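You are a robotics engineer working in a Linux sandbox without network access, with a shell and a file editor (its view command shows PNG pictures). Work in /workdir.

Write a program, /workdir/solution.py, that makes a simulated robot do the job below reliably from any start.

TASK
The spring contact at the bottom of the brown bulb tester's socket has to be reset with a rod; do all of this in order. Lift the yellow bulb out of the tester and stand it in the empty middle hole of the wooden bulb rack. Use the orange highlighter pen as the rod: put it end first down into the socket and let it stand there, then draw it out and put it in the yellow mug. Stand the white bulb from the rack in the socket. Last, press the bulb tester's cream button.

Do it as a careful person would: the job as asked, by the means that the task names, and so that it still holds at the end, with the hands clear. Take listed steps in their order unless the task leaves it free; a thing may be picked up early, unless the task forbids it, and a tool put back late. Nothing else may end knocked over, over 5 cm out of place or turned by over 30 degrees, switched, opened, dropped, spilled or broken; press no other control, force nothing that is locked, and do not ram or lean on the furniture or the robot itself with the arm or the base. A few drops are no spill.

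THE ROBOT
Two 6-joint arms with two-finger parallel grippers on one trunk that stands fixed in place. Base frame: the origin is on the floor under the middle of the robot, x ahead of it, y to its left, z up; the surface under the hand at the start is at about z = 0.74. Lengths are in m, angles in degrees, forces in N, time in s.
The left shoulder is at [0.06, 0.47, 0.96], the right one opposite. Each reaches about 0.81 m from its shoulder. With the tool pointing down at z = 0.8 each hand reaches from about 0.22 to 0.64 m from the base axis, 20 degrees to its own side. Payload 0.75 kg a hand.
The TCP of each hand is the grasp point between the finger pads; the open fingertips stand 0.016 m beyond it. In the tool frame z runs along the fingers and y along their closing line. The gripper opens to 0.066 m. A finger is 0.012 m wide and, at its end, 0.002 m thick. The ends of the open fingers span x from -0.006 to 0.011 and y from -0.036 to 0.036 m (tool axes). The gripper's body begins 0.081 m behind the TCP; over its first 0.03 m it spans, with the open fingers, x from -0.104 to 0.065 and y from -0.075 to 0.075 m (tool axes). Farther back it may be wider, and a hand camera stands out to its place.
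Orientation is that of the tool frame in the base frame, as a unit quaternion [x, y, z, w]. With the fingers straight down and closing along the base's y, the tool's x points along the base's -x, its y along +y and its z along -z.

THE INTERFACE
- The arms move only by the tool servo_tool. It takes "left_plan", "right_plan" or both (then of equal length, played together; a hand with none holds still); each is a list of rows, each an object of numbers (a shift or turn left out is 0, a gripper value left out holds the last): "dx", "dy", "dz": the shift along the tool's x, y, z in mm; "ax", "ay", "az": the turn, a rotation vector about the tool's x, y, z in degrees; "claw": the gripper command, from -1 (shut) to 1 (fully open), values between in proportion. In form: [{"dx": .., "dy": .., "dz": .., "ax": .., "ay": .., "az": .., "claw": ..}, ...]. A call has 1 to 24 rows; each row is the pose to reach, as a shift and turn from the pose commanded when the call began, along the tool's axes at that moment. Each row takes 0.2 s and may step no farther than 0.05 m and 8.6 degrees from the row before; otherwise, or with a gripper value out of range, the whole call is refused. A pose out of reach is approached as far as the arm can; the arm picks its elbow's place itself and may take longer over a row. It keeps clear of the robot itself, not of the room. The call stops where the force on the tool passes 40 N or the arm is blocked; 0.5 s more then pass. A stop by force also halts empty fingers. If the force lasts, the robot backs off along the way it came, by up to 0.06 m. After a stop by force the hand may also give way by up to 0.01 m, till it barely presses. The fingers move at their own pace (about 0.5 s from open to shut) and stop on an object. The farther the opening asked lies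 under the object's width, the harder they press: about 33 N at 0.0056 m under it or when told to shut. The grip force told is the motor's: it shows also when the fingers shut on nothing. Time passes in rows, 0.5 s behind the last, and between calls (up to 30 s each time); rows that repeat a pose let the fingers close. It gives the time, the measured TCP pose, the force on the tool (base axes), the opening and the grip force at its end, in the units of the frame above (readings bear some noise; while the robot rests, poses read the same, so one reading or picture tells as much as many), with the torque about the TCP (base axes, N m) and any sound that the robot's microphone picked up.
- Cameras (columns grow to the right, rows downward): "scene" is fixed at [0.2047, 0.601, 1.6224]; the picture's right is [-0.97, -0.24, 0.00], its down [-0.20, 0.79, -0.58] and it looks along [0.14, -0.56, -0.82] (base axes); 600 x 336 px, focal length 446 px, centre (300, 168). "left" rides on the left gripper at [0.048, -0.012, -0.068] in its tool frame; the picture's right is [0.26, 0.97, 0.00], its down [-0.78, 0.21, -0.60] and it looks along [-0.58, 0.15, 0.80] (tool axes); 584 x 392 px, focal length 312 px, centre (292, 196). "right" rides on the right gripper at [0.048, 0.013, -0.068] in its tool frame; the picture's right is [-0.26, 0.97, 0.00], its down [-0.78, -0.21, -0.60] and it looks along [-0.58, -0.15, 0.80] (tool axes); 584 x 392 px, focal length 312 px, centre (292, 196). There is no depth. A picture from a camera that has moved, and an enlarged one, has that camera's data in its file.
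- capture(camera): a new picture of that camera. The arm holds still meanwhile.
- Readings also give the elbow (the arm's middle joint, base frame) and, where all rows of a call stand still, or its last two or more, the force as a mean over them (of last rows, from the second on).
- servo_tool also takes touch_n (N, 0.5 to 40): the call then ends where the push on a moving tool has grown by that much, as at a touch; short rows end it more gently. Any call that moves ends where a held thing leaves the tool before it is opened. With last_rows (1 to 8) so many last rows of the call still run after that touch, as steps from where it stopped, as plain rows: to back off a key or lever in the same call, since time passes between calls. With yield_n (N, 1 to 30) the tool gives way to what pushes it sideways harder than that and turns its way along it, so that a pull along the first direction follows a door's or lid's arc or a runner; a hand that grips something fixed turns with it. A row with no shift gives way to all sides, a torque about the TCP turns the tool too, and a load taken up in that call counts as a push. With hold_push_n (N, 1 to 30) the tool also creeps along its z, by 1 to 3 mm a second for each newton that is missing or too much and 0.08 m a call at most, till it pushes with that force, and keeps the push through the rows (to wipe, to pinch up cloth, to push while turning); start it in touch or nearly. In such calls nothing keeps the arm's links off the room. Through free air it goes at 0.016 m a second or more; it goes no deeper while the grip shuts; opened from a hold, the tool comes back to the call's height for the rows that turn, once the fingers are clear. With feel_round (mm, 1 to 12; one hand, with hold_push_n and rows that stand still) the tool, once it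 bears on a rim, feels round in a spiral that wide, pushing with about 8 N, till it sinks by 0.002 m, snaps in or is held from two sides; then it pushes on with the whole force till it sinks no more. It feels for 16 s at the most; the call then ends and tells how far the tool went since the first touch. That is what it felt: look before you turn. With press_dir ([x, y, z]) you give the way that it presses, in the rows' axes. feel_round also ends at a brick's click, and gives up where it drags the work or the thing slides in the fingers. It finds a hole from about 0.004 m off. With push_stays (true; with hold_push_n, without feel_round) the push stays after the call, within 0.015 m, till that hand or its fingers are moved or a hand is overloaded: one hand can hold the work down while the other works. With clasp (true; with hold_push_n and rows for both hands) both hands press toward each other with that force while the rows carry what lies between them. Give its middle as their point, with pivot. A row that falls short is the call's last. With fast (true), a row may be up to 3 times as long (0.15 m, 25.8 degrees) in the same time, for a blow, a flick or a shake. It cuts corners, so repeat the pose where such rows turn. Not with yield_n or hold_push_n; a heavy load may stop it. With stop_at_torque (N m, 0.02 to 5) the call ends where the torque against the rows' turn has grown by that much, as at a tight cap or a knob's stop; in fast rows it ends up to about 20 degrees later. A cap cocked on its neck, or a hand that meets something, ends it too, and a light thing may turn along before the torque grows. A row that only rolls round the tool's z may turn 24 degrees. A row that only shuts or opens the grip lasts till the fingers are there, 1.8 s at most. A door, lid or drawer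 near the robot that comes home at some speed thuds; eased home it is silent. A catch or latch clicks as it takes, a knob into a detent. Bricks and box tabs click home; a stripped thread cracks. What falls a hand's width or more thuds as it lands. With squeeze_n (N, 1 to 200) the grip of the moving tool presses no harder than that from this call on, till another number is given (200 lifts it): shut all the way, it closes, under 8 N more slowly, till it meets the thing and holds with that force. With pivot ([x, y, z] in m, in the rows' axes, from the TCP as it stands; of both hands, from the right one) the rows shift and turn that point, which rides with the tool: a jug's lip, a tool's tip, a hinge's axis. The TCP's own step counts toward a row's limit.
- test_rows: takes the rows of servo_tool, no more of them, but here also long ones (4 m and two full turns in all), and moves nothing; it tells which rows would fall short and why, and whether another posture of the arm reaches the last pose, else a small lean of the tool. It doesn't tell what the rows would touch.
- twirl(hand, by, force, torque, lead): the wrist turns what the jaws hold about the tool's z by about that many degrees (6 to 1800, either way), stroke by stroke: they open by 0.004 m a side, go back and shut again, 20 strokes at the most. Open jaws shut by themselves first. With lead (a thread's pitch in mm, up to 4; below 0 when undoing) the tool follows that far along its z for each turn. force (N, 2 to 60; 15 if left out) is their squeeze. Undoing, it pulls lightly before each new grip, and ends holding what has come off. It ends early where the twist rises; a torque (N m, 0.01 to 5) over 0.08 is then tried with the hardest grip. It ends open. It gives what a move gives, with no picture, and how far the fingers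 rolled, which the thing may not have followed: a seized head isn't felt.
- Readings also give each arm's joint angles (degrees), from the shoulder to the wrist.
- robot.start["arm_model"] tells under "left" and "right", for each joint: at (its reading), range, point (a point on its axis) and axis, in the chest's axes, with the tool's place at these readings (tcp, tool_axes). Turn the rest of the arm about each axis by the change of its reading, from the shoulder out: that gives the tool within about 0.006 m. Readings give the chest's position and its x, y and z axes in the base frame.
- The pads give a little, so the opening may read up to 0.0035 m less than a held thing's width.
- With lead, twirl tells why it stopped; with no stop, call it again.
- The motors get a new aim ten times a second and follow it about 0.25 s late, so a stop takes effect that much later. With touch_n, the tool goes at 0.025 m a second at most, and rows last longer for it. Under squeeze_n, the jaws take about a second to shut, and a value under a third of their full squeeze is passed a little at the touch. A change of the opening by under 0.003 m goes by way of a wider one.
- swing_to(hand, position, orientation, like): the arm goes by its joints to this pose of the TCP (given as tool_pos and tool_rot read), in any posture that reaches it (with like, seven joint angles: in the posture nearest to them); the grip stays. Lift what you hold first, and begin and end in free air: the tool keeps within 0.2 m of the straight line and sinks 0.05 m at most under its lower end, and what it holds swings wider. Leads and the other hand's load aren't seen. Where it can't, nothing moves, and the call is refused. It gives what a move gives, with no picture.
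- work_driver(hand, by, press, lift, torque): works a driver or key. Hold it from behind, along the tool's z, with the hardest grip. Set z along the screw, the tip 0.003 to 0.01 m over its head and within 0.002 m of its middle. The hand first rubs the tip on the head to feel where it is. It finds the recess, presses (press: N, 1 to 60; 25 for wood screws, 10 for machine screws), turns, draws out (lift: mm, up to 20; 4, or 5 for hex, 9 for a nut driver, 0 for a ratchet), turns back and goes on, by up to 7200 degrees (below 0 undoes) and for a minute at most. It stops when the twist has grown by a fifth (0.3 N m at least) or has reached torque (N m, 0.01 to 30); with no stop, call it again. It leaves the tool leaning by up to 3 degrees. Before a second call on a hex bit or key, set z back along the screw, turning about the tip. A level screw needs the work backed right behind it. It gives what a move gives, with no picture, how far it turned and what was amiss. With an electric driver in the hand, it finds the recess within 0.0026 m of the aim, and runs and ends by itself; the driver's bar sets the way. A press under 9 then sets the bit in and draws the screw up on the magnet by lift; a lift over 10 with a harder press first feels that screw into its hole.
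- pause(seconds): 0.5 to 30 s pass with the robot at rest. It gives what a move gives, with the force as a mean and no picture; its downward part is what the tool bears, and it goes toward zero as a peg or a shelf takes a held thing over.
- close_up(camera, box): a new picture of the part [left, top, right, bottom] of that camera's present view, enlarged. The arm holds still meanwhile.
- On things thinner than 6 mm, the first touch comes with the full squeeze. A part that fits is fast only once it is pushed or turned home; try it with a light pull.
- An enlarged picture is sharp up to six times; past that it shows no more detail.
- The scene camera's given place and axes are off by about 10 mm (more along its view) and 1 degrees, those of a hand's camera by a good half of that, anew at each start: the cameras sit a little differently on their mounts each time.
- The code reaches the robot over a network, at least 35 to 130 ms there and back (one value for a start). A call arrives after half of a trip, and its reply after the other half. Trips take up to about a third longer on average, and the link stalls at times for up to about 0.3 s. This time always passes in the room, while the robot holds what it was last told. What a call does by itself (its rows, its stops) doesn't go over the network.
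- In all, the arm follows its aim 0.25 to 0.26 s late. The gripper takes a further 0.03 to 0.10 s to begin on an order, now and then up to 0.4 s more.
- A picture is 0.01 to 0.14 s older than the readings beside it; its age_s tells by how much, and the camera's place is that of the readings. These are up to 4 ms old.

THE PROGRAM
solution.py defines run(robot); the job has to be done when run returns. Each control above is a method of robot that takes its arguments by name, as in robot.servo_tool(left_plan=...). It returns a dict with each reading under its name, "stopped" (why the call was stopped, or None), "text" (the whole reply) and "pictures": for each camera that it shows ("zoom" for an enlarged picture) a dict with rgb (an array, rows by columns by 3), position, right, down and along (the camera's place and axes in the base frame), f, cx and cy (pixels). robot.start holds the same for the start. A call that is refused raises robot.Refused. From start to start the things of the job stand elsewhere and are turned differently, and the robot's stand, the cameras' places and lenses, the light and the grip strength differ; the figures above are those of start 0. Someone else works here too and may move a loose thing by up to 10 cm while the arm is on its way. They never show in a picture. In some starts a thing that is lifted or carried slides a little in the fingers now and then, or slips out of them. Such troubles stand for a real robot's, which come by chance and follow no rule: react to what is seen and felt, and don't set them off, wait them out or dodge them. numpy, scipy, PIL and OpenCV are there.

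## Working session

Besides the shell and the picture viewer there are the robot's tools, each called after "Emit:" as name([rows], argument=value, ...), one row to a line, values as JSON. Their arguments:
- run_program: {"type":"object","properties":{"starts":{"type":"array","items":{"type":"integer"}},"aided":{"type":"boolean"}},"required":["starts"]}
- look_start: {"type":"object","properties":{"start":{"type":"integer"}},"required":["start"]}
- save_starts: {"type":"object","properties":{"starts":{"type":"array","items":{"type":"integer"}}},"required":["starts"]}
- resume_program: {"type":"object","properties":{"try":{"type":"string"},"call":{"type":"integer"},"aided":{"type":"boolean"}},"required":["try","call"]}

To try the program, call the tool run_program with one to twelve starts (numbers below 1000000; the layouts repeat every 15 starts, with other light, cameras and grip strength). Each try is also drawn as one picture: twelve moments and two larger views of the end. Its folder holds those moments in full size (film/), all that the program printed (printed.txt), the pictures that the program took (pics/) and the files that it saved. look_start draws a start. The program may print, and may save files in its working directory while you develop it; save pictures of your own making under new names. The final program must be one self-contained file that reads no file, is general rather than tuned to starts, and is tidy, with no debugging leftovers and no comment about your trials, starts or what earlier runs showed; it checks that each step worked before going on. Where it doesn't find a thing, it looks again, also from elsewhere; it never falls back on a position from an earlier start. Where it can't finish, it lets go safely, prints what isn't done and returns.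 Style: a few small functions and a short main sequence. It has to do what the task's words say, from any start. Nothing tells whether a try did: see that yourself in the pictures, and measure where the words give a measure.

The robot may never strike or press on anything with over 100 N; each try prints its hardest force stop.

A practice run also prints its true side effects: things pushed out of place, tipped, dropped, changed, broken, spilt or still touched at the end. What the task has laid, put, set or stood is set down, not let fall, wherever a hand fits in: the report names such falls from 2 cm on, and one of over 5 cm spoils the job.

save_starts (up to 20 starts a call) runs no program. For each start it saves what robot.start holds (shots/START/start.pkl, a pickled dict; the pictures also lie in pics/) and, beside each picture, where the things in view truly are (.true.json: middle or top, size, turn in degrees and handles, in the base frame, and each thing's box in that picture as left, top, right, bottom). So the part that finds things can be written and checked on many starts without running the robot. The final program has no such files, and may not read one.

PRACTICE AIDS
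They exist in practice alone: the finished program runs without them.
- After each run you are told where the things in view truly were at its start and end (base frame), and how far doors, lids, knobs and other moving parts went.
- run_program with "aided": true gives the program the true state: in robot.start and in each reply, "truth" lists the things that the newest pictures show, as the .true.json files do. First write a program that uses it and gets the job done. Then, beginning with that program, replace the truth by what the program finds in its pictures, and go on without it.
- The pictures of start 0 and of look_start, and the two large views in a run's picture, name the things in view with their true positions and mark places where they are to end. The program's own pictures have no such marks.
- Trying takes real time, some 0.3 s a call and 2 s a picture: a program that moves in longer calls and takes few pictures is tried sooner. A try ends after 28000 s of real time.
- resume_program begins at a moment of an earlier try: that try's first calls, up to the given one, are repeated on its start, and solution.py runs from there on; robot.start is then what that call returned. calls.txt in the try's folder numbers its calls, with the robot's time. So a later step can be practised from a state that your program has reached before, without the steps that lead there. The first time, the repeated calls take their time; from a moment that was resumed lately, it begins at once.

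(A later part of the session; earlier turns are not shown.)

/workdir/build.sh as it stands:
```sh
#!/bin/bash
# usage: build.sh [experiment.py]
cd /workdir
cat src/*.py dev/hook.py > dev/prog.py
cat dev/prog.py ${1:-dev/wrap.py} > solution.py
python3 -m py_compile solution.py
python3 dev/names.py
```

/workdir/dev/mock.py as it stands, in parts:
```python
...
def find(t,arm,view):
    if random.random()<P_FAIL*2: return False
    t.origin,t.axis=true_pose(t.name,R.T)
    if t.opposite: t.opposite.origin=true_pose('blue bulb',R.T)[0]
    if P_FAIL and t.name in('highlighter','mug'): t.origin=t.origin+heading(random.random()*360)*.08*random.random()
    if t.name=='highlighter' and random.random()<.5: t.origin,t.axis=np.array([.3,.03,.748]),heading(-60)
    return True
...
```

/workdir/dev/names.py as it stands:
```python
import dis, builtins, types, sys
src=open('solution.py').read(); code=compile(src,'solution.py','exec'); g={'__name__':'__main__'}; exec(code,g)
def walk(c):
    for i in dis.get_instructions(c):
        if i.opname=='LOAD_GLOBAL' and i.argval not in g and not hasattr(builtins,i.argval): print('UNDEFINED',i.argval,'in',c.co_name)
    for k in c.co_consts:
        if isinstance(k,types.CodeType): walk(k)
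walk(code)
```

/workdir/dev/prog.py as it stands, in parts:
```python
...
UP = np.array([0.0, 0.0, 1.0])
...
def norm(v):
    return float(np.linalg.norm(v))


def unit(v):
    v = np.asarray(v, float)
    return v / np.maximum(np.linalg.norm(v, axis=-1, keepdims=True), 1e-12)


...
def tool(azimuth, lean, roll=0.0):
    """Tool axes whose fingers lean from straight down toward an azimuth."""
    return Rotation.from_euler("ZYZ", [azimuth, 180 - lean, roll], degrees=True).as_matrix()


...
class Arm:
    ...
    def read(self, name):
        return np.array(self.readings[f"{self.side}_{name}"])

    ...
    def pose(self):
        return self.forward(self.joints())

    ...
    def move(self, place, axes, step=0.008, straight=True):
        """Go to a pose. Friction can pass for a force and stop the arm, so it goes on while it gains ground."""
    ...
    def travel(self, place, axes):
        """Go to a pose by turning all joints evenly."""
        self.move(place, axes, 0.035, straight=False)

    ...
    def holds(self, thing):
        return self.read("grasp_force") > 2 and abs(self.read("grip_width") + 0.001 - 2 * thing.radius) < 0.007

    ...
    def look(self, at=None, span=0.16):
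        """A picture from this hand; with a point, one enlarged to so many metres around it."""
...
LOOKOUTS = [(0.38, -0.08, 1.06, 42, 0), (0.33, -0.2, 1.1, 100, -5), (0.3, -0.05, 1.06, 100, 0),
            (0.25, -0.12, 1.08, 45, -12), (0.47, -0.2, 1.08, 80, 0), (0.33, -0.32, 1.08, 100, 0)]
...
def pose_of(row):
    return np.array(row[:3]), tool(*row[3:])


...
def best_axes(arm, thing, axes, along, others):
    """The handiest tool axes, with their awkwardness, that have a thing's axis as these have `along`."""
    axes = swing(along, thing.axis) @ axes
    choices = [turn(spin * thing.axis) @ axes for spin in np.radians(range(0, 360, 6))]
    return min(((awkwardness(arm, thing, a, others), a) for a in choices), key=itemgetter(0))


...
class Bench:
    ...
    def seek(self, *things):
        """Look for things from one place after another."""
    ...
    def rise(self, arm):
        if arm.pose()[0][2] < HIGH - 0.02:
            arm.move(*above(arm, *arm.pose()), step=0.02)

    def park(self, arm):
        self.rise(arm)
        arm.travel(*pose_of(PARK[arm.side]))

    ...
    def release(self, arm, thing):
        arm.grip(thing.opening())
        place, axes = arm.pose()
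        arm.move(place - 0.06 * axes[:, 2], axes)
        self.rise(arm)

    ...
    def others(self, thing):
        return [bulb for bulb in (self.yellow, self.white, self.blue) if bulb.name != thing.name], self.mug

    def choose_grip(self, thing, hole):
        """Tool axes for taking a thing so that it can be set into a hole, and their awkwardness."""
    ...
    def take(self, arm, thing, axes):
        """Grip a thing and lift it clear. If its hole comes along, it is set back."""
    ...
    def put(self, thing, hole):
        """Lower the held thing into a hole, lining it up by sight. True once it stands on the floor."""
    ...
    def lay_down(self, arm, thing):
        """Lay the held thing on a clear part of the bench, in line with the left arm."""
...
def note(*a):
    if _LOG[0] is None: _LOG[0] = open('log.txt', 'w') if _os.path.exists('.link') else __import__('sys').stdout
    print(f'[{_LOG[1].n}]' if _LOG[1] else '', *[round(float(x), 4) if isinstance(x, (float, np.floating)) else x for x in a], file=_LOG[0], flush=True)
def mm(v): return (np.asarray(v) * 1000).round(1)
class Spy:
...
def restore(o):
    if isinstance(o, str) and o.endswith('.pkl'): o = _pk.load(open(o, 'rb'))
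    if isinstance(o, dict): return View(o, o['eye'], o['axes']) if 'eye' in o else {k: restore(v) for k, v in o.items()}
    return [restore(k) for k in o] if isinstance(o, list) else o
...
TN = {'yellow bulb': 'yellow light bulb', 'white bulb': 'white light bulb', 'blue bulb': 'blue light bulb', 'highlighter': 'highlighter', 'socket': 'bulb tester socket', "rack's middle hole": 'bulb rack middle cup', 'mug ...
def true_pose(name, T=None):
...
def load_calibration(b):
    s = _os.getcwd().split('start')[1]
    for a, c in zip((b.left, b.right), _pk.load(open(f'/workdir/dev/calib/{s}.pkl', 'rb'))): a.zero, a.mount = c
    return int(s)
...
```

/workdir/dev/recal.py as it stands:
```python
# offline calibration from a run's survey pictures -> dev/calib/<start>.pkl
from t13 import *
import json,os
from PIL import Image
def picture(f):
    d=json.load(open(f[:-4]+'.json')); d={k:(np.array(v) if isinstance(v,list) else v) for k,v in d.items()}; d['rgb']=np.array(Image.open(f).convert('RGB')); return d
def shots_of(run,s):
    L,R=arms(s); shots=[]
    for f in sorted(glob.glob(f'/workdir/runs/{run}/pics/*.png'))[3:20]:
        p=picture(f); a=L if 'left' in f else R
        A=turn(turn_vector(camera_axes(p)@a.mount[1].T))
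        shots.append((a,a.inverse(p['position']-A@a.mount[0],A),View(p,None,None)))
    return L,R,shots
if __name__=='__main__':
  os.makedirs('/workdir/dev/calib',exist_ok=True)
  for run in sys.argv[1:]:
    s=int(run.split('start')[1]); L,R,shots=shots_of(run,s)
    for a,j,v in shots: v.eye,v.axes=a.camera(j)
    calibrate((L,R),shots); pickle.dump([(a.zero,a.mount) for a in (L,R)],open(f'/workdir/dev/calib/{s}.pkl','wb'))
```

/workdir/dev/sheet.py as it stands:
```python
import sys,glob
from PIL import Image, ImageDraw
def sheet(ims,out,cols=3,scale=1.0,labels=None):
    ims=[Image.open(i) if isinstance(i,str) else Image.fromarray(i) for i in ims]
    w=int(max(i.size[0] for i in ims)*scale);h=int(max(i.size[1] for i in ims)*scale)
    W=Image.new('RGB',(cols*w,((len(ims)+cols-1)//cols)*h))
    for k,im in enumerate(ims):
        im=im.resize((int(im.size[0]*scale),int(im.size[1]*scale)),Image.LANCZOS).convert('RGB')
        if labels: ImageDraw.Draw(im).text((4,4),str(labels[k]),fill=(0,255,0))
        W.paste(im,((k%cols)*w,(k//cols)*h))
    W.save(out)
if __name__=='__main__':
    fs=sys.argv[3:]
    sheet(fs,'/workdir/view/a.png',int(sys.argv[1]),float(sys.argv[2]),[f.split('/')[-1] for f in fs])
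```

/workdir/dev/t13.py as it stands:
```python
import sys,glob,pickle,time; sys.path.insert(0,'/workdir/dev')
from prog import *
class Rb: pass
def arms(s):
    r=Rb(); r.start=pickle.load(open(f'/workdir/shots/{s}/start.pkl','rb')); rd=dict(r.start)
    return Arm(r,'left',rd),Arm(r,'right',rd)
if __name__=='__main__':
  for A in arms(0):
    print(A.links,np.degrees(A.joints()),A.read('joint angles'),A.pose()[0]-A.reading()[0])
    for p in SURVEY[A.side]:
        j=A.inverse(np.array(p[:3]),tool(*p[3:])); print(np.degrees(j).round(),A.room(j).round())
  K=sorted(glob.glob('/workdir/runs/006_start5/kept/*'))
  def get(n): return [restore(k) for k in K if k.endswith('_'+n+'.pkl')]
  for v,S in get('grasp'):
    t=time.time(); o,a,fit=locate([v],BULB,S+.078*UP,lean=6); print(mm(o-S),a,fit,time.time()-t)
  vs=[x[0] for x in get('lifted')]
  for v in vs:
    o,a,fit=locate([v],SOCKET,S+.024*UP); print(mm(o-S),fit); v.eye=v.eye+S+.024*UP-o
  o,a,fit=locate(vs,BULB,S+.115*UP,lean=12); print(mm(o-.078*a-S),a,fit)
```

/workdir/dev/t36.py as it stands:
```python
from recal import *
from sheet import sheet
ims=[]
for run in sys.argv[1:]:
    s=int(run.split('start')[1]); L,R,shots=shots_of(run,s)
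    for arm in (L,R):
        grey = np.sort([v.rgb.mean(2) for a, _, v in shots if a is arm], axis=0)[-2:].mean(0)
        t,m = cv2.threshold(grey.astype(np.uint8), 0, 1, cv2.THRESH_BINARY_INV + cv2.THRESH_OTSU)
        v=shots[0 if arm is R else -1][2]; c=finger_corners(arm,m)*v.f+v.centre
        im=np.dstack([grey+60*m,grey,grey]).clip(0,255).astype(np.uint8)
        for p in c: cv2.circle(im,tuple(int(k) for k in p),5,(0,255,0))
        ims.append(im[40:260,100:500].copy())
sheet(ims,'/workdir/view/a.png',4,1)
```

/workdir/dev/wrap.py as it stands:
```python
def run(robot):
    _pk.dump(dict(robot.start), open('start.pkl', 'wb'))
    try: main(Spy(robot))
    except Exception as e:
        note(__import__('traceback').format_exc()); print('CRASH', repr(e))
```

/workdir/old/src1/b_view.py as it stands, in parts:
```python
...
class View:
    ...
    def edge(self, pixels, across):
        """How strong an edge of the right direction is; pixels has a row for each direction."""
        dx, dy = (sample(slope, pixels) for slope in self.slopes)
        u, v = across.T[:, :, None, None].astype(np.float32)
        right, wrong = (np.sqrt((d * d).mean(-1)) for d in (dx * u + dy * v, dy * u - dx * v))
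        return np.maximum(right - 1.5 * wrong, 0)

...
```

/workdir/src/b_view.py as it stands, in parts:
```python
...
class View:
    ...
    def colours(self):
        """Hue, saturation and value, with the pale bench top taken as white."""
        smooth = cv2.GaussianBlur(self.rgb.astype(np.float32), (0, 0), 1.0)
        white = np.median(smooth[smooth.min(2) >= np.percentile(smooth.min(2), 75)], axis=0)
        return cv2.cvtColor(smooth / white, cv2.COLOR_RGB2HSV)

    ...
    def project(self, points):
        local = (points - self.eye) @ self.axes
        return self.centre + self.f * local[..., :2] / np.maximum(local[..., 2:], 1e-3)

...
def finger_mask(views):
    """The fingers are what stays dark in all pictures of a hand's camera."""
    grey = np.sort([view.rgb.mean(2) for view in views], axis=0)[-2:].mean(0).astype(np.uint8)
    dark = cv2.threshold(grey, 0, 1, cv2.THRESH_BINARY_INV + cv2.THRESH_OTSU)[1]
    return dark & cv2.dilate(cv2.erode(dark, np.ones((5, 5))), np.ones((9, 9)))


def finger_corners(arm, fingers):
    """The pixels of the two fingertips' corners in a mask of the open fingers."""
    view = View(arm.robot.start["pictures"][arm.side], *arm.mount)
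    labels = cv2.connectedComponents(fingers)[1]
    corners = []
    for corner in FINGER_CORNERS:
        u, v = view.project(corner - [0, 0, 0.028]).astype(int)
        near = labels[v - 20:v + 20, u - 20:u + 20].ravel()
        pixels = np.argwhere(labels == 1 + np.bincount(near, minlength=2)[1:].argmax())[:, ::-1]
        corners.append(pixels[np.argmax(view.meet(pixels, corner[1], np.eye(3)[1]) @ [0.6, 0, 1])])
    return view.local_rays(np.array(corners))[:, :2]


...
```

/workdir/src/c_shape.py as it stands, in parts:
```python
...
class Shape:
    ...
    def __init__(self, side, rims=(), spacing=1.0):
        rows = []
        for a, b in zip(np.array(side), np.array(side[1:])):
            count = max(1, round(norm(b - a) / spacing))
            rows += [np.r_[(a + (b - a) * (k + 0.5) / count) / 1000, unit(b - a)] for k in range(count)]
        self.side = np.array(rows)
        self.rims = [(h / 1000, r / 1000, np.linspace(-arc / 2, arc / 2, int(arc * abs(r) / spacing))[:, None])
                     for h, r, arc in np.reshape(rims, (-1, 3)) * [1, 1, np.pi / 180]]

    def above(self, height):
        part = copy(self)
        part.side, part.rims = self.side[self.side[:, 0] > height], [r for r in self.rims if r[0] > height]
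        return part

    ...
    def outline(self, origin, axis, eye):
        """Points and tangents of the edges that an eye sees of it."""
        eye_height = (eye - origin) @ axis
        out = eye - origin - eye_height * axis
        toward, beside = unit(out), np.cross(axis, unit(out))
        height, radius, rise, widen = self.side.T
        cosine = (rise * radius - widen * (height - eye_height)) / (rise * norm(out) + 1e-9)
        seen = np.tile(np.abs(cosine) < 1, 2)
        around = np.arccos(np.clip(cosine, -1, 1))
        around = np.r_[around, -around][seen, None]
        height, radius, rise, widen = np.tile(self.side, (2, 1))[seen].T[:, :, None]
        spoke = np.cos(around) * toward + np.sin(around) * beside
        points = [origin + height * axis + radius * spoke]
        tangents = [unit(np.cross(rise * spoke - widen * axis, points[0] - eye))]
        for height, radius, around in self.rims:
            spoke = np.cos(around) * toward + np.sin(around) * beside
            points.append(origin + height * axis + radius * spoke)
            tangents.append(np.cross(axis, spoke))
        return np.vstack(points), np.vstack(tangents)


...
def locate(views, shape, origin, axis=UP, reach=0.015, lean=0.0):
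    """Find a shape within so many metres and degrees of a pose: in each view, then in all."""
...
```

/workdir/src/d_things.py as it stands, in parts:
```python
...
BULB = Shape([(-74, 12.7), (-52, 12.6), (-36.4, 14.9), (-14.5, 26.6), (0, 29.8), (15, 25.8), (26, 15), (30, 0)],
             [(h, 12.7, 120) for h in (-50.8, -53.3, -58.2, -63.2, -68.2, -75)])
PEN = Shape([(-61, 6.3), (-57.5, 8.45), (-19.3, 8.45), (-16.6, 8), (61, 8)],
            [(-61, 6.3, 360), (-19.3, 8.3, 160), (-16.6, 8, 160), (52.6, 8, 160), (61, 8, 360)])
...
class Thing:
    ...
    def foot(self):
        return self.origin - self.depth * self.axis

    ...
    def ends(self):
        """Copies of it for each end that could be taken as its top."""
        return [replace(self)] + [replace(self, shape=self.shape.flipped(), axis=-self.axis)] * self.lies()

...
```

```bash
cd /workdir && ./lg 017_start102 78 108 "spot (socket|rack)"; ./lg 017_start105 52 96 "spot (socket|rack)|find"; sed -n '86,97p' runs/017_start105/calls.txt | cut -c1-110; python3 dev/sheet.py 4 0.7 runs/017_start102/shown/{094,106}_yellow?.png runs/017_start105/shown/093_yellow?.png $(ls runs/017_start102/shown/*yellow0.png | sed -n 2p) $(ls runs/017_start105/shown/*yellow0.png | sed -n 2p) 2>&1 | tail -1; ls runs/017_start10[25]/shown | grep yellow0 | tr '\n' ' '
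```

```text
[81] spot yellow bulb 1 [-10. -4.8 6.9] 0.5 0.57
[84] spot yellow bulb 1 [0.6 -1.2 -0.3] 2.3 0.57
[85] take miss [0.7 -3.6 1.8] [-11.2 4.4 -3.2]
[86] take miss [-0.1 -1.7 1.9] [-5.3 3. 0.1]
[87] take miss [-0.6 -0.9 1.3] [-6.3 2.1 -2.3]
[88] width 0.063
[89] carry [-0.5 1.6 -7.]
[95] spot yellow bulb 2 [11.2 4.7 -3.7] 3.4 0.49
[95] watch [-0.2 -2.3 7.9] 1.927 true None [-0.1 -1.2 -2.2]
[95] PUT 3.794
[99] carry [-1. -0.9 2.8]
[106] spot yellow bulb 2 [4.4 1.1 -3.9] 2.6 0.37
[106] watch [3.8 -3.3 27.] 2.652 true None [1.1 -2.2 -1.6]
[107] width 0.040
[107] STOPPED stopped in row 3 (left hand): the held thing left the tool; the commanded pose is now the measured one
[108] width 0.0
[108] carry [3.2 -3.5 13.3]
[52] calibration 5599 4876 15.104 [-0. -0.4 0.3 -0.5 -0. 0.5] [-0.2 -0.3 0. 0. 1. -4.1] [-7.6 -2. 11.6] [2.2 -5.5 2.6]
[73] GRIP yellow bulb 5.994 (48, 60, np.float64(2.4)) 0.643 [-24. 62. 46. -29. 28. 99.] [-55. 64. 51. 45. 27. 0.]
[79] spot yellow bulb 1 [-2. 0.8 4.1] 0.8 0.54
[82] spot yellow bulb 1 [0.6 -0.6 -0.2] 1.8 0.5
[83] take miss [1.3 -3.1 2.6] [-15.5 5.6 -2.2]
[84] take miss [1.3 -1.5 2.7] [-3.7 1.5 -1.9]
[85] take miss [1.1 -2.1 2.8] [3.9 -1.8 -2.9]
[86] width 0.063
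[87] width 0.059
[87] carry [-2.5 -1.8 -4.4]
[93] spot yellow bulb 2 [10.6 9.9 -10.8] 15.6 0.45
[93] watch [3.7 -11.1 2.9] 13.799 true None [-2.7 0.7 -1.9]
[93] PUT 3.742
[95] width 0.011
[95] STOPPED stopped in row 8 (left hand): the held thing left the tool; the commanded pose is now the measured one
[96] width 0.0
86 128.0 s servo_tool
87 131.5 s servo_tool
88 135.5 s servo_tool
89 136.6 s pause
90 136.6 s close_up
91 141.7 s servo_tool
92 142.8 s pause
93 142.9 s close_up
94 147.4 s servo_tool
95 149.5 s servo_tool
96 150.9 s servo_tool
97 154.6 s servo_tool
FileNotFoundError: [Errno 2] No such file or directory: 'runs/017_start102/shown/094_yellow?.png'
081_yellow0.png 084_yellow0.png 095_yellow0.png 106_yellow0.png 118_yellow0.png 079_yellow0.png 082_yellow0.png 093_yellow0.png 106_yellow0.png 
```

```bash
cd /workdir && python3 dev/sheet.py 3 0.9 runs/017_start102/shown/{095,106}_yellow?.png runs/017_start105/shown/093_yellow?.png
```

```text
(no output)
```

View /workdir/view/a.png

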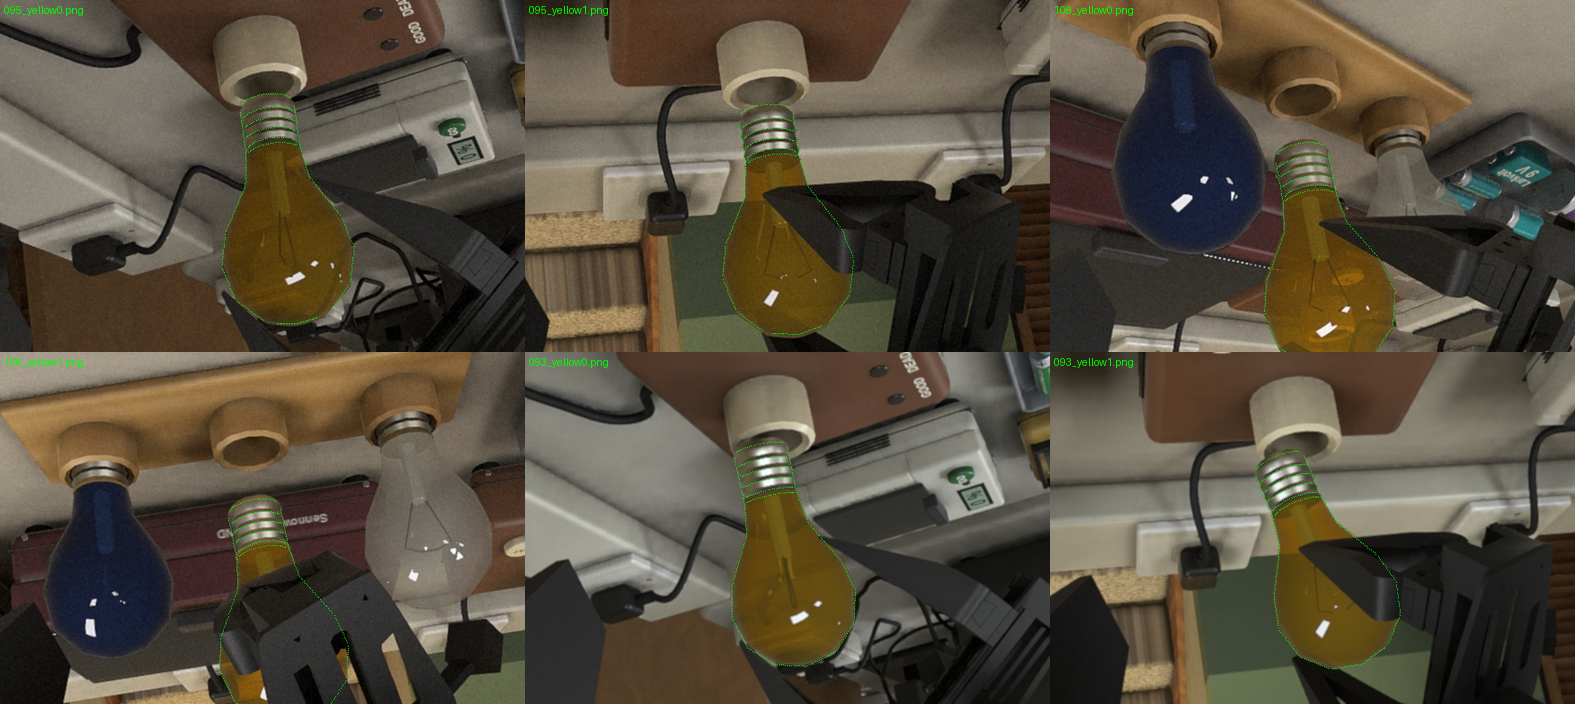

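```bash
cd /workdir/dev && sed -i 's/^        v=shots\[0 if/        m=finger_mask([v for a,_,v in shots if a is arm])\n&/' t36.py && python3 t36.py 017_start105 && cp ../view/a.png ../view/b.png; cd ..; ./lg 017_start108 52 100 | cut -c1-90| head -9; ./lg 017_start109 52 100 | cut -c1-90 | head -8; python3 - <<'E'
import sys; sys.path.insert(0,'dev')
from t13 import *
from sheet import sheet
ims=[]
for s in (108,109):
    v=restore(sorted(glob.glob(f'runs/017_start{s}/kept/*whole*'))[0])[0]
    ims.append(v.rgb)
    for n,p in (('blue',[.5,-.125,.828]),('wood',[.5,-.01,.75]),('wood',[.485,-.09,.75]),('amber',[.68,.15,.873])):
        u=v.project(np.array(p)).astype(int); print(s,n,np.median(v.colours[u[1]-3:u[1]+4,u[0]-3:u[0]+4].reshape(-1,3),0).round(2))
from PIL import Image
sheet(ims+[np.array(Image.open('view/b.png'))[:,:584]],'view/a.png',3,.9)
E
```

```text
[52] calibration 5030 4276 0.375 [1.2 0.1 -0.3 -1.8 0.9 -0.5] [1.5 0.3 -0.2 -2.4 -2. 0.9] 
[58] find yellow bulb [0.679 0.154 0.873]  [-3.9 -3.6 0.] dz -0.9 0.51 None
[60] find blue bulb [0.499 -0.123 0.828]  [-7.2 -0.5 0.] dz -3.6 0.26 None
[62] find rack's middle hole [0.503 -0.046 0.766]  [2. 0.1 0.] dz 0.5 0.63 None
[64] find button [0.620 0.114 0.796]  [-25.1 -29.8 0.] dz -1.2 0.87 None
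[69] find blue bulb [0.503 -0.122 0.828]  [-5.6 -3.6 0.] dz -0.3 0.47 None
[71] find white bulb [0.500 0.028 0.828]  [2.7 3.6 0.] dz -14.5 0.25 None
[73] find mug [0.483 0.294 0.835]  [21.6 -27.1 0.] dz 26.1 0.19 None
[75] find mug [0.233 0.269 0.835]  [-4.4 52. 0.] dz 2.2 0.66 None
[52] calibration 3144 2401 0.406 [0.9 0.1 -0.2 -2.4 2.9 1.9] [0.3 0. 0.4 -1.2 2.1 3.5] [8.
[58] find yellow bulb [0.671 0.146 0.873]  [-3.7 -2.1 0.] dz 0.4 0.53 None
[60] find blue bulb [0.486 -0.128 0.828]  [-11.6 -1.5 0.] dz -7.5 0.32 None
[62] find rack's middle hole [0.492 -0.051 0.766]  [2.2 0.4 0.] dz -0.8 0.63 None
[64] find button [0.611 0.107 0.796]  [-26.7 -29.3 0.] dz -4.3 0.88 None
[66] find mug [0.298 0.184 0.835]  [-25. 0.8 0.] dz 1.0 0.08 None
[71] find blue bulb [0.492 -0.126 0.828]  [-4.3 -3.9 0.] dz 0.9 0.52 None
[73] find white bulb [0.491 0.022 0.828]  [2.1 3.5 0.] dz -14.6 0.27 None
108 blue [227.14   0.63   0.51]
108 wood [34.35  0.49  0.89]
108 wood [34.43  0.44  0.99]
108 amber [42.03  0.83  0.77]
109 blue [227.13   0.66   0.5 ]
109 wood [33.82  0.43  0.94]
109 wood [34.39  0.49  0.83]
109 amber [41.94  0.55  0.82]Traceback (most recent call last):
  File "/workdir/dev/t36.py", line 5, in <module>
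    s=int(run.split('start')[1]); L,R,shots=shots_of(run,s)
                                            ~~~~~~~~^^^^^^^
  File "/workdir/dev/recal.py", line 8, in shots_of
    L,R=arms(s); shots=[]
        ~~~~^^^
  File "/workdir/dev/t13.py", line 5, in arms
    r=Rb(); r.start=pickle.load(open(f'/workdir/shots/{s}/start.pkl','rb')); rd=dict(r.start)
                                ~~~~^^^^^^^^^^^^^^^^^^^^^^^^^^^^^^^^^^^^^^
FileNotFoundError: [Errno 2] No such file or directory: '/workdir/shots/105/start.pkl'
Traceback (most recent call last):
  File "<stdin>", line 11, in <module>
FileNotFoundError: [Errno 2] No such file or directory: 'view/b.png'
```

View /workdir/view/a.png

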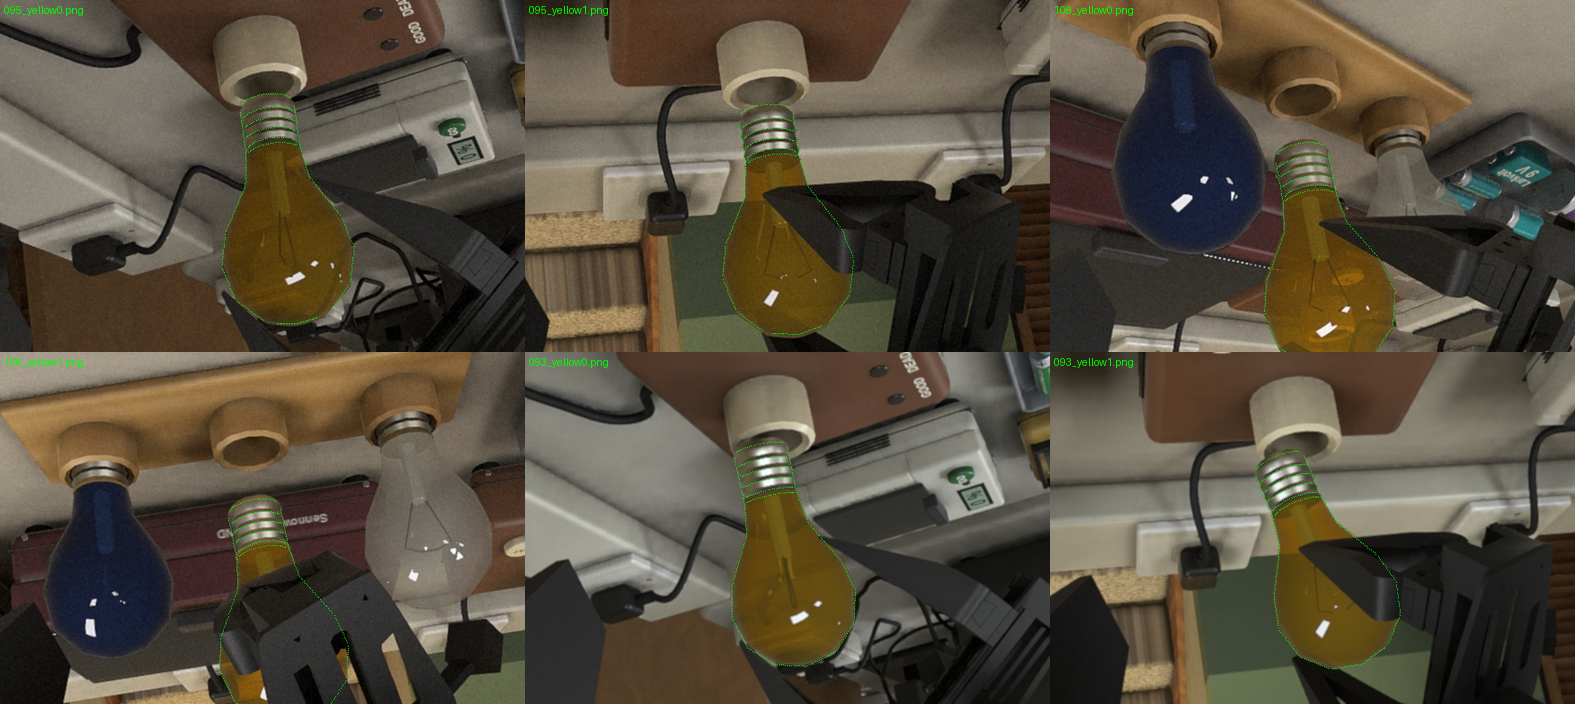

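```bash
cd /workdir/dev && sed -i "s|r.start=pickle.load(open(f'/workdir/shots/{s}/start.pkl','rb')); rd|r.start=pickle.load(open((glob.glob(f'/workdir/shots/{s}/start.pkl')+glob.glob(f'/workdir/runs/*_start{s}/start.pkl'))[0],'rb')); rd|" t13.py && python3 t36.py 017_start105 && python3 -c "
from PIL import Image; Image.open('../view/a.png').crop((0,0,400,220)).resize((584,321)).save('../view/b.png')"; cd ..; python3 dev/sheet.py 3 0.8 view/b.png runs/017_start108/shown/0{60_find_blue,69_find_blue,71_find_white}* runs/017_start109/shown/0{60_find_blue,73_find_white}*
```

```text
(no output)
```

View /workdir/view/a.png

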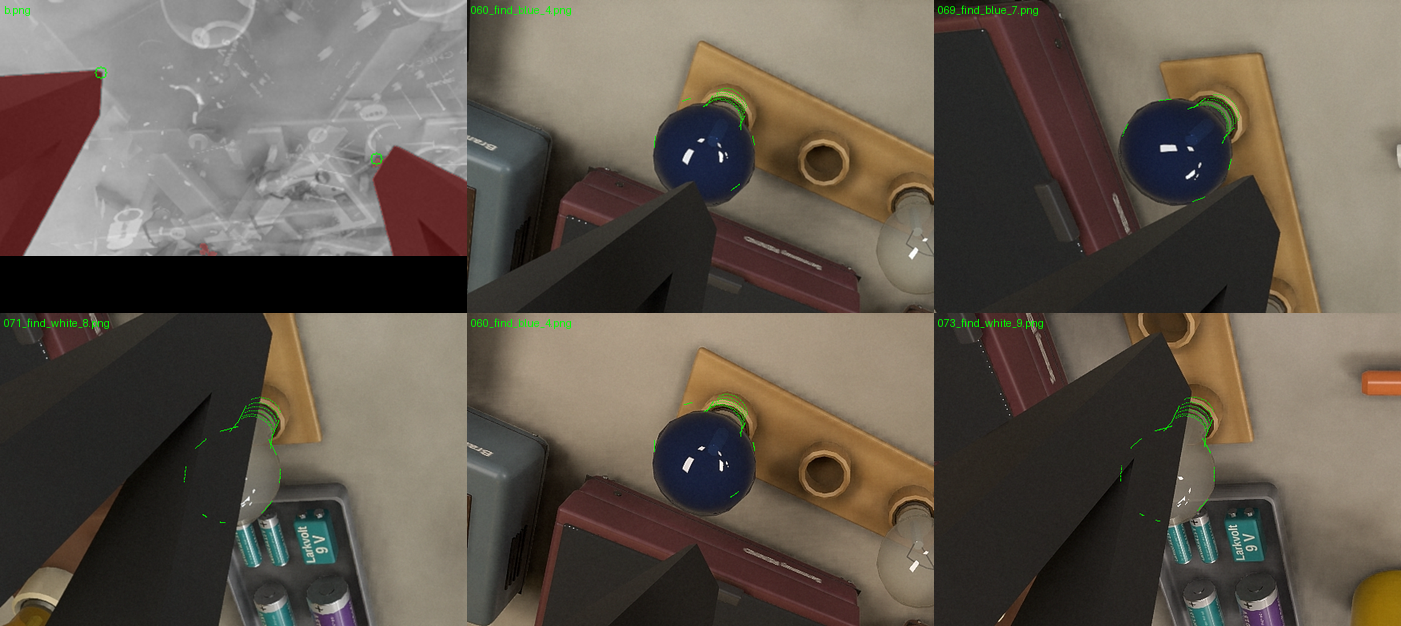

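```bash
cd /workdir && python3 - <<'E'
import sys; sys.path.insert(0,'dev'); from edit import *
cut('src/b_view.py','    grey = np.sort','\n\ndef finger_corners','''    grey = np.max([view.rgb.mean(2) for view in views], axis=0).astype(np.uint8)
    dark = np.uint8(grey < 0.85 * cv2.threshold(grey, 0, 1, cv2.THRESH_OTSU)[0])
    return dark & cv2.dilate(cv2.erode(dark, np.ones((5, 5))), np.ones((9, 9)))
''')
sub('src/b_view.py',("@ [0.6, 0, 1]","@ [1, 0, 1]"))
sub('src/c_shape.py',('''            count = max(1, round(norm(b - a) / spacing))
''','''            count = max(1, round(norm(b - a) / spacing))
            if rows and rows[-1][3] > unit(b - a)[1]:
                rows += [np.r_[a / 1000, way] for way in unit(np.linspace(rows[-1][2:], unit(b - a), 10))]
'''),
('''        points = [origin + height * axis + radius * spoke]
        tangents = [unit(np.cross(rise * spoke - widen * axis, points[0] - eye))]
''','''        edge = origin + height * axis + radius * spoke
        apart = np.linalg.norm(np.cross(np.diff(edge, axis=0, prepend=0), unit(edge - eye)), axis=1) > 0.0003
        points, tangents = [edge[apart]], [unit(np.cross(rise * spoke - widen * axis, edge - eye))[apart]]
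'''))
E
./build.sh; cd dev; python3 recal.py $(cd ../runs; ls -d 01[67]*) | sed -E 's/ +/ /g; s/\[ /[/g' | awk -F'[' '{print $1 $4}' | cut -d' ' -f5- | tr '\n' ';'; cat > t37.py <<'E'
from t13 import *
from collections import defaultdict
S={'yellow bulb':BULB,'white bulb':BULB,'blue bulb':BULB,'highlighter':PEN}; R=defaultdict(list)
for f in sorted(glob.glob('/workdir/runs/01[67]*/kept/*find_[ywb][ehl]*')):
    d=restore(f); v=d['views'][1]
    o,a,fit=locate([v],BULB.above(-.06),d['guess'],UP,.03)
    R[d['name']].append(f"{d['got'][2]:.2f}>{fit:.2f}/{(o-d['guess'])[2]*1000:.0f}".replace('0.',''))
for k,v in R.items(): print(k,*v)
E
python3 t37.py
```

```text
0.3733 -6.6 4.2 5.4] ;0.2718 3.9 -0.5 5.4] ;0.1503 -2.8 0.3 -0.6] ;0.3326 -3.8 -1.5 1.8] ;0.3972 1.7 -4.2 -1.4] ;0.4888 6.6 -0.7 -15.3] ;0.3068 -0.9 3.5 4.3] ;0.3262 -1.3 0.6 4.4] ;0.2149 -3.4 -2.8 1.7] ;0.3599 -1.6 0.4 -3.9] ;0.5982 -7.5 -1.8 11.5] ;0.6749 5.3 0.8 -5.3] ;0.4837 7.2 -5. -8.7] ;0.3526 4.5 -1.7 -4. ] ;0.2541 8.4 0.1 -3.6] ;0.5404 0.1 0.4 1.8] ;yellow bulb 51>65/5 51>68/4 51>68/4 51>66/4 50>64/4 50>62/1 51>67/4 48>59/0 52>66/9 26>31/-33 50>61/0 48>61/4 52>66/4 54>70/3 32>37/-29 38>32/-29 44>41/-38 34>37/-33 51>64/3 53>68/3 52>66/3
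blue bulb 43>27/-4 49>52/1 42>31/-6 42>34/8 42>36/-3 49>51/1 46>51/1 44>50/2 43>48/3 40>30/-6 39>28/-8 49>52/2 45>32/-5 26>33/-2 47>49/-1 35>43/19 32>36/-2 52>53/2 31>45/19 48>37/10
white bulb 48>51/5 48>52/4 51>54/4 47>51/4 51>52/4 46>53/5 50>52/4 44>47/5 45>49/6 46>48/5 44>48/5 52>55/5 52>55/3 25>24/21 27>28/-15 48>53/3
```

```bash
cd /workdir && cat > dev/e7.py <<'E'
def run(robot):
    robot = Spy(robot); b = Bench(robot); L, R = b.left, b.right; load_calibration(b)
    b.park(L); R.travel(*pose_of(LOOKOUTS[0])); R.look()
    for t in (b.yellow, b.white, b.blue, b.socket, b.cup, b.mug): t.origin, t.axis = true_pose(t.name)
    b.white.hole = b.white.home; b.white.home.origin = b.white.foot() + .016 * UP
    def st(thing):
        t = robot.T[TN[thing.name]]; p, a = L.pose()
        note('ST', thing.name[0], round(L.readings['t']), *mm((np.array(t['centre']) - p) @ a).round().astype(int), t['tilt'], mm(L.read('grip_width')), L.read('grasp_force'))
    def wander(thing, n, z):
        a = L.pose()[1]; st(thing); b.rise(L); st(thing); L.travel(np.array([.36, .0, 1.0]), a)
        for k in range(n):
            if not L.holds(thing): return
            L.move(np.array([.36, .0 - .04 * (k % 2), z + .05 * (k % 3)]), a, .015); L.look(); st(thing)
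    try:
        for k in range(2):
            _, axes = b.choose_grip(b.white, b.socket)
            if not b.take(L, b.white, axes): b.release(L, b.white); break
            wander(b.white, 8, .87)
            ok = L.holds(b.white) and b.put(b.white, b.white.home); b.release(L, b.white)
            if not ok: break
        b.pen.hold = 0; b.pen.away = (.03, 0, -.08)
        for k in range(3):
            b.seek(b.pen)
            _, axes, end = min([(*best_axes(L, e, tool(0, t), UP, b.others(e)), e) for e in b.pen.ends() for t in (70, 90, 110)], key=itemgetter(0))
            note('slant', axes[2, 1]); b.take(L, end, axes); wander(end, 5, .85)
            b.lay_down(L, end)
    except Exception as e: note(__import__('traceback').format_exc())
E
./build.sh dev/e7.py
```

```text
(no output)
```

Emit:
run_program(starts=[102,105,106,1], aided=true)

```text
start 102: the program ran to its end; ended at 458 s after 267 calls; force stops 0; side effects: none; picture: runs/018_start102/film.png
truly, at the start (base frame, m): yellow light bulb middle [0.68, 0.15, 0.849], turned -90.0 degrees; bulb rack middle cup top [0.5, -0.05, 0.75], turned -90.0 degrees; highlighter middle [0.255, 0.049, 0.748], turned 153.0 degrees; bulb tester socket top [0.68, 0.15, 0.795], turned -90.0 degrees; mug middle [0.368, 0.242, 0.787], turned 69.0 degrees; white light bulb middle [0.5, 0.025, 0.804], turned -90.0 degrees; bulb tester test button middle [0.62, 0.11, 0.793], slid to -0.0 (shut 0.0, open 0.003); blue light bulb middle [0.5, -0.125, 0.804], turned -90.0 degrees; bulb rack middle [0.5, -0.05, 0.753], turned -90.0 degrees; tape rewinder lid middle [0.654, -0.09, 0.811], turned to -0.0 degrees (shut 0.0, open 100.0); D battery middle [0.485, 0.225, 0.759], turned -90.0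 degrees; teal nine volt battery middle [0.485, 0.145, 0.752], turned -90.0 degrees; rechargeable AA battery middle [0.475, 0.295, 0.751], turned -90.0 degrees; tape rewinder middle [0.655, -0.09, 0.774], turned -90.0 degrees; battery tray middle [0.51, 0.215, 0.75], turned -90.0 degrees; rechargeable AA battery middle [0.498, 0.295, 0.751], turned -90.0 degrees
truly, at the end (base frame, m): yellow light bulb middle [0.68, 0.15, 0.849], turned -90.0 degrees; bulb rack middle cup top [0.503, -0.052, 0.75], turned -90.0 degrees; highlighter middle [0.273, -0.019, 0.748], turned 114.0 degrees; bulb tester socket top [0.68, 0.15, 0.795], turned -90.0 degrees; mug middle [0.368, 0.242, 0.787], turned 69.0 degrees; white light bulb middle [0.5, 0.023, 0.812], turned -89.0 degrees; bulb tester test button middle [0.62, 0.11, 0.793], slid to -0.0 (shut 0.0, open 0.003); blue light bulb middle [0.503, -0.127, 0.804], turned -90.0 degrees; video tape middle [0.505, -0.395, 0.777], turned -93.0 degrees; bulb rack middle [0.503, -0.052, 0.753], turned -90.0 degrees; teal nine volt battery middle [0.485, 0.145, 0.752], turned -90.0 degrees; video tape middle [0.505, -0.395, 0.752], turned -88.0 degrees; bulk tape eraser erase button middle [0.572, -0.435, 0.778], slid to -0.0 (shut 0.0, open 0.003); AA battery middle [0.52, 0.145, 0.751], turned -90.0 degrees; label roll middle [0.49, -0.535, 0.754], turned -90.0 degrees; D battery middle [0.485, 0.225, 0.759], turned -90.0 degrees
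truly, parts that move: bulb tester test button slides from 0 (shut) to 3 (open) mm: -0 at the start, -0 to -0 on the way, -0 at the end; tape rewinder lid turns from 0 (shut) to 100 (open) degrees: -0 at the start, -0 to -0 on the way, -0 at the end; battery tester test button slides from 0 (shut) to 3 (open) mm: -0 at the start, -0 to -0 on the way, -0 at the end; battery tester plus contact slides from 0 (shut) to 1 (open) mm: -0 at the start, -0 to -0 on the way, -0 at the end; battery tester sliding contact slides from 0 (shut) to 20 (open) mm: 0 at the start, 0 to 0 on the way, 0 at the end; bulk tape eraser erase button slides from 0 (shut) to 3 (open) mm: -0 at the start, -0 to -0 on the way, -0 at the end

start 105: the program ran to its end; ended at 527 s after 302 calls; force stops 1, the hardest at 40 N; side effects: none; picture: runs/018_start105/film.png
truly, at the start (base frame, m): yellow light bulb middle [0.68, 0.15, 0.849], turned -90.0 degrees; bulb rack middle cup top [0.5, -0.05, 0.75], turned -90.0 degrees; highlighter middle [0.31, -0.07, 0.748], turned -174.0 degrees; bulb tester socket top [0.68, 0.15, 0.795], turned -90.0 degrees; mug middle [0.261, 0.264, 0.787], turned 36.0 degrees; white light bulb middle [0.5, 0.025, 0.804], turned -90.0 degrees; bulb tester test button middle [0.62, 0.11, 0.793], slid to -0.0 (shut 0.0, open 0.003); blue light bulb middle [0.5, -0.125, 0.804], turned -90.0 degrees; bulb rack middle [0.5, -0.05, 0.753], turned -90.0 degrees; D battery middle [0.485, 0.225, 0.759], turned -90.0 degrees; rechargeable AA battery middle [0.475, 0.295, 0.751], turned -90.0 degrees; teal nine volt battery middle [0.485, 0.145, 0.752], turned -90.0 degrees; rechargeable AA battery middle [0.498, 0.295, 0.751], turned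 -90.0 degrees; battery tester test button middle [0.487, 0.372, 0.771], slid to -0.0 (shut 0.0, open 0.003); battery tray middle [0.51, 0.215, 0.75], turned -90.0 degrees; C battery middle [0.535, 0.225, 0.756], turned -90.0 degrees
truly, at the end (base frame, m): yellow light bulb middle [0.68, 0.15, 0.849], turned -90.0 degrees; bulb rack middle cup top [0.501, -0.049, 0.75], turned -90.0 degrees; highlighter middle [0.322, -0.022, 0.748], turned 118.0 degrees; bulb tester socket top [0.68, 0.15, 0.795], turned -90.0 degrees; mug middle [0.261, 0.264, 0.787], turned 36.0 degrees; white light bulb middle [0.537, 0.021, 0.798], turned -95.0 degrees; bulb tester test button middle [0.62, 0.11, 0.793], slid to -0.0 (shut 0.0, open 0.003); blue light bulb middle [0.5, -0.124, 0.804], turned -91.0 degrees; bulb rack middle [0.501, -0.049, 0.753], turned -90.0 degrees; teal nine volt battery middle [0.485, 0.145, 0.752], turned -90.0 degrees; video tape middle [0.505, -0.395, 0.777], turned -93.0 degrees; smoke alarm battery door middle [0.301, -0.55, 0.777], turned to -0.0 degrees (shut 0.0, open 100.0); AA battery middle [0.52, 0.145, 0.751], turned -90.0 degrees; smoke alarm middle [0.3, -0.55, 0.756], turned -90.0 degrees; video tape middle [0.505, -0.395, 0.752], turned -88.0 degrees; AA battery middle [0.542, 0.145, 0.751], turned -90.0 degrees
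truly, parts that move: bulb tester test button slides from 0 (shut) to 3 (open) mm: -0 at the start, -0 to -0 on the way, -0 at the end; battery tester test button slides from 0 (shut) to 3 (open) mm: -0 at the start, -0 to -0 on the way, -0 at the end; battery tester plus contact slides from 0 (shut) to 1 (open) mm: -0 at the start, -0 to -0 on the way, -0 at the end; battery tester sliding contact slides from 0 (shut) to 20 (open) mm: 0 at the start, 0 to 0 on the way, 0 at the end; tape rewinder lid turns from 0 (shut) to 100 (open) degrees: -0 at the start, -0 to -0 on the way, -0 at the end; smoke alarm battery door turns from 0 (shut) to 100 (open) degrees: -0 at the start, -0 to -0 on the way, -0 at the end; smoke alarm test button slides from 0 (shut) to 3 (open) mm: -0 at the start, -0 to -0 on the way, -0 at the end; bulk tape eraser erase button slides from 0 (shut) to 3 (open) mm: -0 at the start, -0 to -0 on the way, -0 at the end

start 106: the program ran to its end; ended at 365 s after 215 calls; force stops 1, the hardest at 40 N; side effects: none; picture: runs/018_start106/film.png
truly, at the start (base frame, m): yellow light bulb middle [0.68, 0.15, 0.849], turned -90.0 degrees; bulb rack middle cup top [0.5, -0.05, 0.75], turned -90.0 degrees; highlighter middle [0.299, -0.061, 0.748], turned 165.0 degrees; bulb tester socket top [0.68, 0.15, 0.795], turned -90.0 degrees; mug middle [0.285, 0.157, 0.787], turned 98.0 degrees; white light bulb middle [0.5, 0.025, 0.804], turned -90.0 degrees; bulb tester test button middle [0.62, 0.11, 0.793], slid to -0.0 (shut 0.0, open 0.003); blue light bulb middle [0.5, -0.125, 0.804], turned -90.0 degrees; D battery middle [0.485, 0.225, 0.759], turned -90.0 degrees; teal nine volt battery middle [0.485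, 0.145, 0.752], turned -90.0 degrees; bulb rack middle [0.5, -0.05, 0.753], turned -90.0 degrees; rechargeable AA battery middle [0.475, 0.295, 0.751], turned -90.0 degrees; AA battery middle [0.52, 0.145, 0.751], turned -90.0 degrees; battery tray middle [0.51, 0.215, 0.75], turned -90.0 degrees; rechargeable AA battery middle [0.498, 0.295, 0.751], turned -90.0 degrees; C battery middle [0.535, 0.225, 0.756], turned -90.0 degrees
truly, at the end (base frame, m): yellow light bulb middle [0.68, 0.15, 0.849], turned -90.0 degrees; bulb rack middle cup top [0.5, -0.051, 0.75], turned -90.0 degrees; highlighter middle [0.247, -0.122, 0.748], turned 167.0 degrees; bulb tester socket top [0.68, 0.15, 0.795], turned -90.0 degrees; mug middle [0.285, 0.157, 0.787], turned 98.0 degrees; white light bulb middle [0.501, 0.024, 0.804], turned -97.0 degrees; bulb tester test button middle [0.62, 0.11, 0.793], slid to -0.0 (shut 0.0, open 0.003); blue light bulb middle [0.5, -0.126, 0.804], turned -90.0 degrees; bulb rack middle [0.5, -0.051, 0.753], turned -90.0 degrees; teal nine volt battery middle [0.485, 0.145, 0.752], turned -90.0 degrees; AA battery middle [0.52, 0.145, 0.751], turned -90.0 degrees; video tape middle [0.505, -0.395, 0.777], turned -93.0 degrees; AA battery middle [0.542, 0.145, 0.751], turned -90.0 degrees; D battery middle [0.485, 0.225, 0.759], turned -90.0 degrees; video tape middle [0.505, -0.395, 0.752], turned -88.0 degrees; tape rewinder lid middle [0.654, -0.09, 0.811], turned to -0.0 degrees (shut 0.0, open 100.0)
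truly, parts that move: bulb tester test button slides from 0 (shut) to 3 (open) mm: -0 at the start, -0 to -0 on the way, -0 at the end; battery tester test button slides from 0 (shut) to 3 (open) mm: -0 at the start, -0 to -0 on the way, -0 at the end; battery tester plus contact slides from 0 (shut) to 1 (open) mm: -0 at the start, -0 to -0 on the way, -0 at the end; battery tester sliding contact slides from 0 (shut) to 20 (open) mm: 0 at the start, 0 to 0 on the way, 0 at the end; tape rewinder lid turns from 0 (shut) to 100 (open) degrees: -0 at the start, -0 to -0 on the way, -0 at the end; smoke alarm battery door turns from 0 (shut) to 100 (open) degrees: -0 at the start, -0 to -0 on the way, -0 at the end; smoke alarm test button slides from 0 (shut) to 3 (open) mm: -0 at the start, -0 to -0 on the way, -0 at the end

start 1: the program ran to its end; ended at 437 s after 260 calls; force stops 1, the hardest at 40 N; side effects: none; picture: runs/018_start1/film.png
truly, at the start (base frame, m): yellow light bulb middle [0.68, 0.15, 0.849], turned -90.0 degrees; bulb rack middle cup top [0.5, -0.05, 0.75], turned -90.0 degrees; highlighter middle [0.299, -0.061, 0.748], turned 165.0 degrees; bulb tester socket top [0.68, 0.15, 0.795], turned -90.0 degrees; mug middle [0.284, 0.157, 0.787], turned 98.0 degrees; white light bulb middle [0.5, 0.025, 0.804], turned -90.0 degrees; bulb tester test button middle [0.62, 0.11, 0.793], slid to -0.0 (shut 0.0, open 0.003); blue light bulb middle [0.5, -0.125, 0.804], turned -90.0 degrees; D battery middle [0.485, 0.225, 0.759], turned -90.0 degrees; teal nine volt battery middle [0.485, 0.145, 0.752], turned -90.0 degrees; rechargeable AA battery middle [0.475, 0.295, 0.751], turned -90.0 degrees; battery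 tray middle [0.51, 0.215, 0.75], turned -90.0 degrees; AA battery middle [0.52, 0.145, 0.751], turned -90.0 degrees; C battery middle [0.535, 0.225, 0.756], turned -90.0 degrees; rechargeable AA battery middle [0.498, 0.295, 0.751], turned -90.0 degrees; AA battery middle [0.542, 0.145, 0.751], turned -90.0 degrees
truly, at the end (base frame, m): yellow light bulb middle [0.68, 0.15, 0.849], turned -90.0 degrees; bulb rack middle cup top [0.501, -0.049, 0.75], turned -90.0 degrees; highlighter middle [0.261, 0.013, 0.749], turned 152.0 degrees; bulb tester socket top [0.68, 0.15, 0.795], turned -90.0 degrees; mug middle [0.284, 0.157, 0.787], turned 98.0 degrees; white light bulb middle [0.502, 0.026, 0.804], turned -91.0 degrees; bulb tester test button middle [0.62, 0.11, 0.793], slid to -0.0 (shut 0.0, open 0.003); blue light bulb middle [0.501, -0.124, 0.804], turned -90.0 degrees; bulb rack middle [0.501, -0.049, 0.753], turned -90.0 degrees; teal nine volt battery middle [0.485, 0.145, 0.752], turned -90.0 degrees; AA battery middle [0.52, 0.145, 0.751], turned -90.0 degrees; video tape middle [0.505, -0.395, 0.777], turned -93.0 degrees; AA battery middle [0.542, 0.145, 0.751], turned -90.0 degrees; D battery middle [0.485, 0.225, 0.759], turned -90.0 degrees; tape rewinder lid middle [0.654, -0.09, 0.811], turned to -0.0 degrees (shut 0.0, open 100.0); video tape middle [0.505, -0.395, 0.752], turned -88.0 degrees
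truly, parts that move: bulb tester test button slides from 0 (shut) to 3 (open) mm: -0 at the start, -0 to -0 on the way, -0 at the end; battery tester test button slides from 0 (shut) to 3 (open) mm: -0 at the start, -0 to -0 on the way, -0 at the end; battery tester plus contact slides from 0 (shut) to 1 (open) mm: -0 at the start, -0 to -0 on the way, -0 at the end; battery tester sliding contact slides from 0 (shut) to 20 (open) mm: 0 at the start, 0 to 0 on the way, 0 at the end; tape rewinder lid turns from 0 (shut) to 100 (open) degrees: -0 at the start, -0 to -0 on the way, -0 at the end; smoke alarm battery door turns from 0 (shut) to 100 (open) degrees: -0 at the start, -0 to -0 on the way, -0 at the end; bulk tape eraser erase button slides from 0 (shut) to 3 (open) mm: -0 at the start, -0 to -0 on the way, -0 at the end
```

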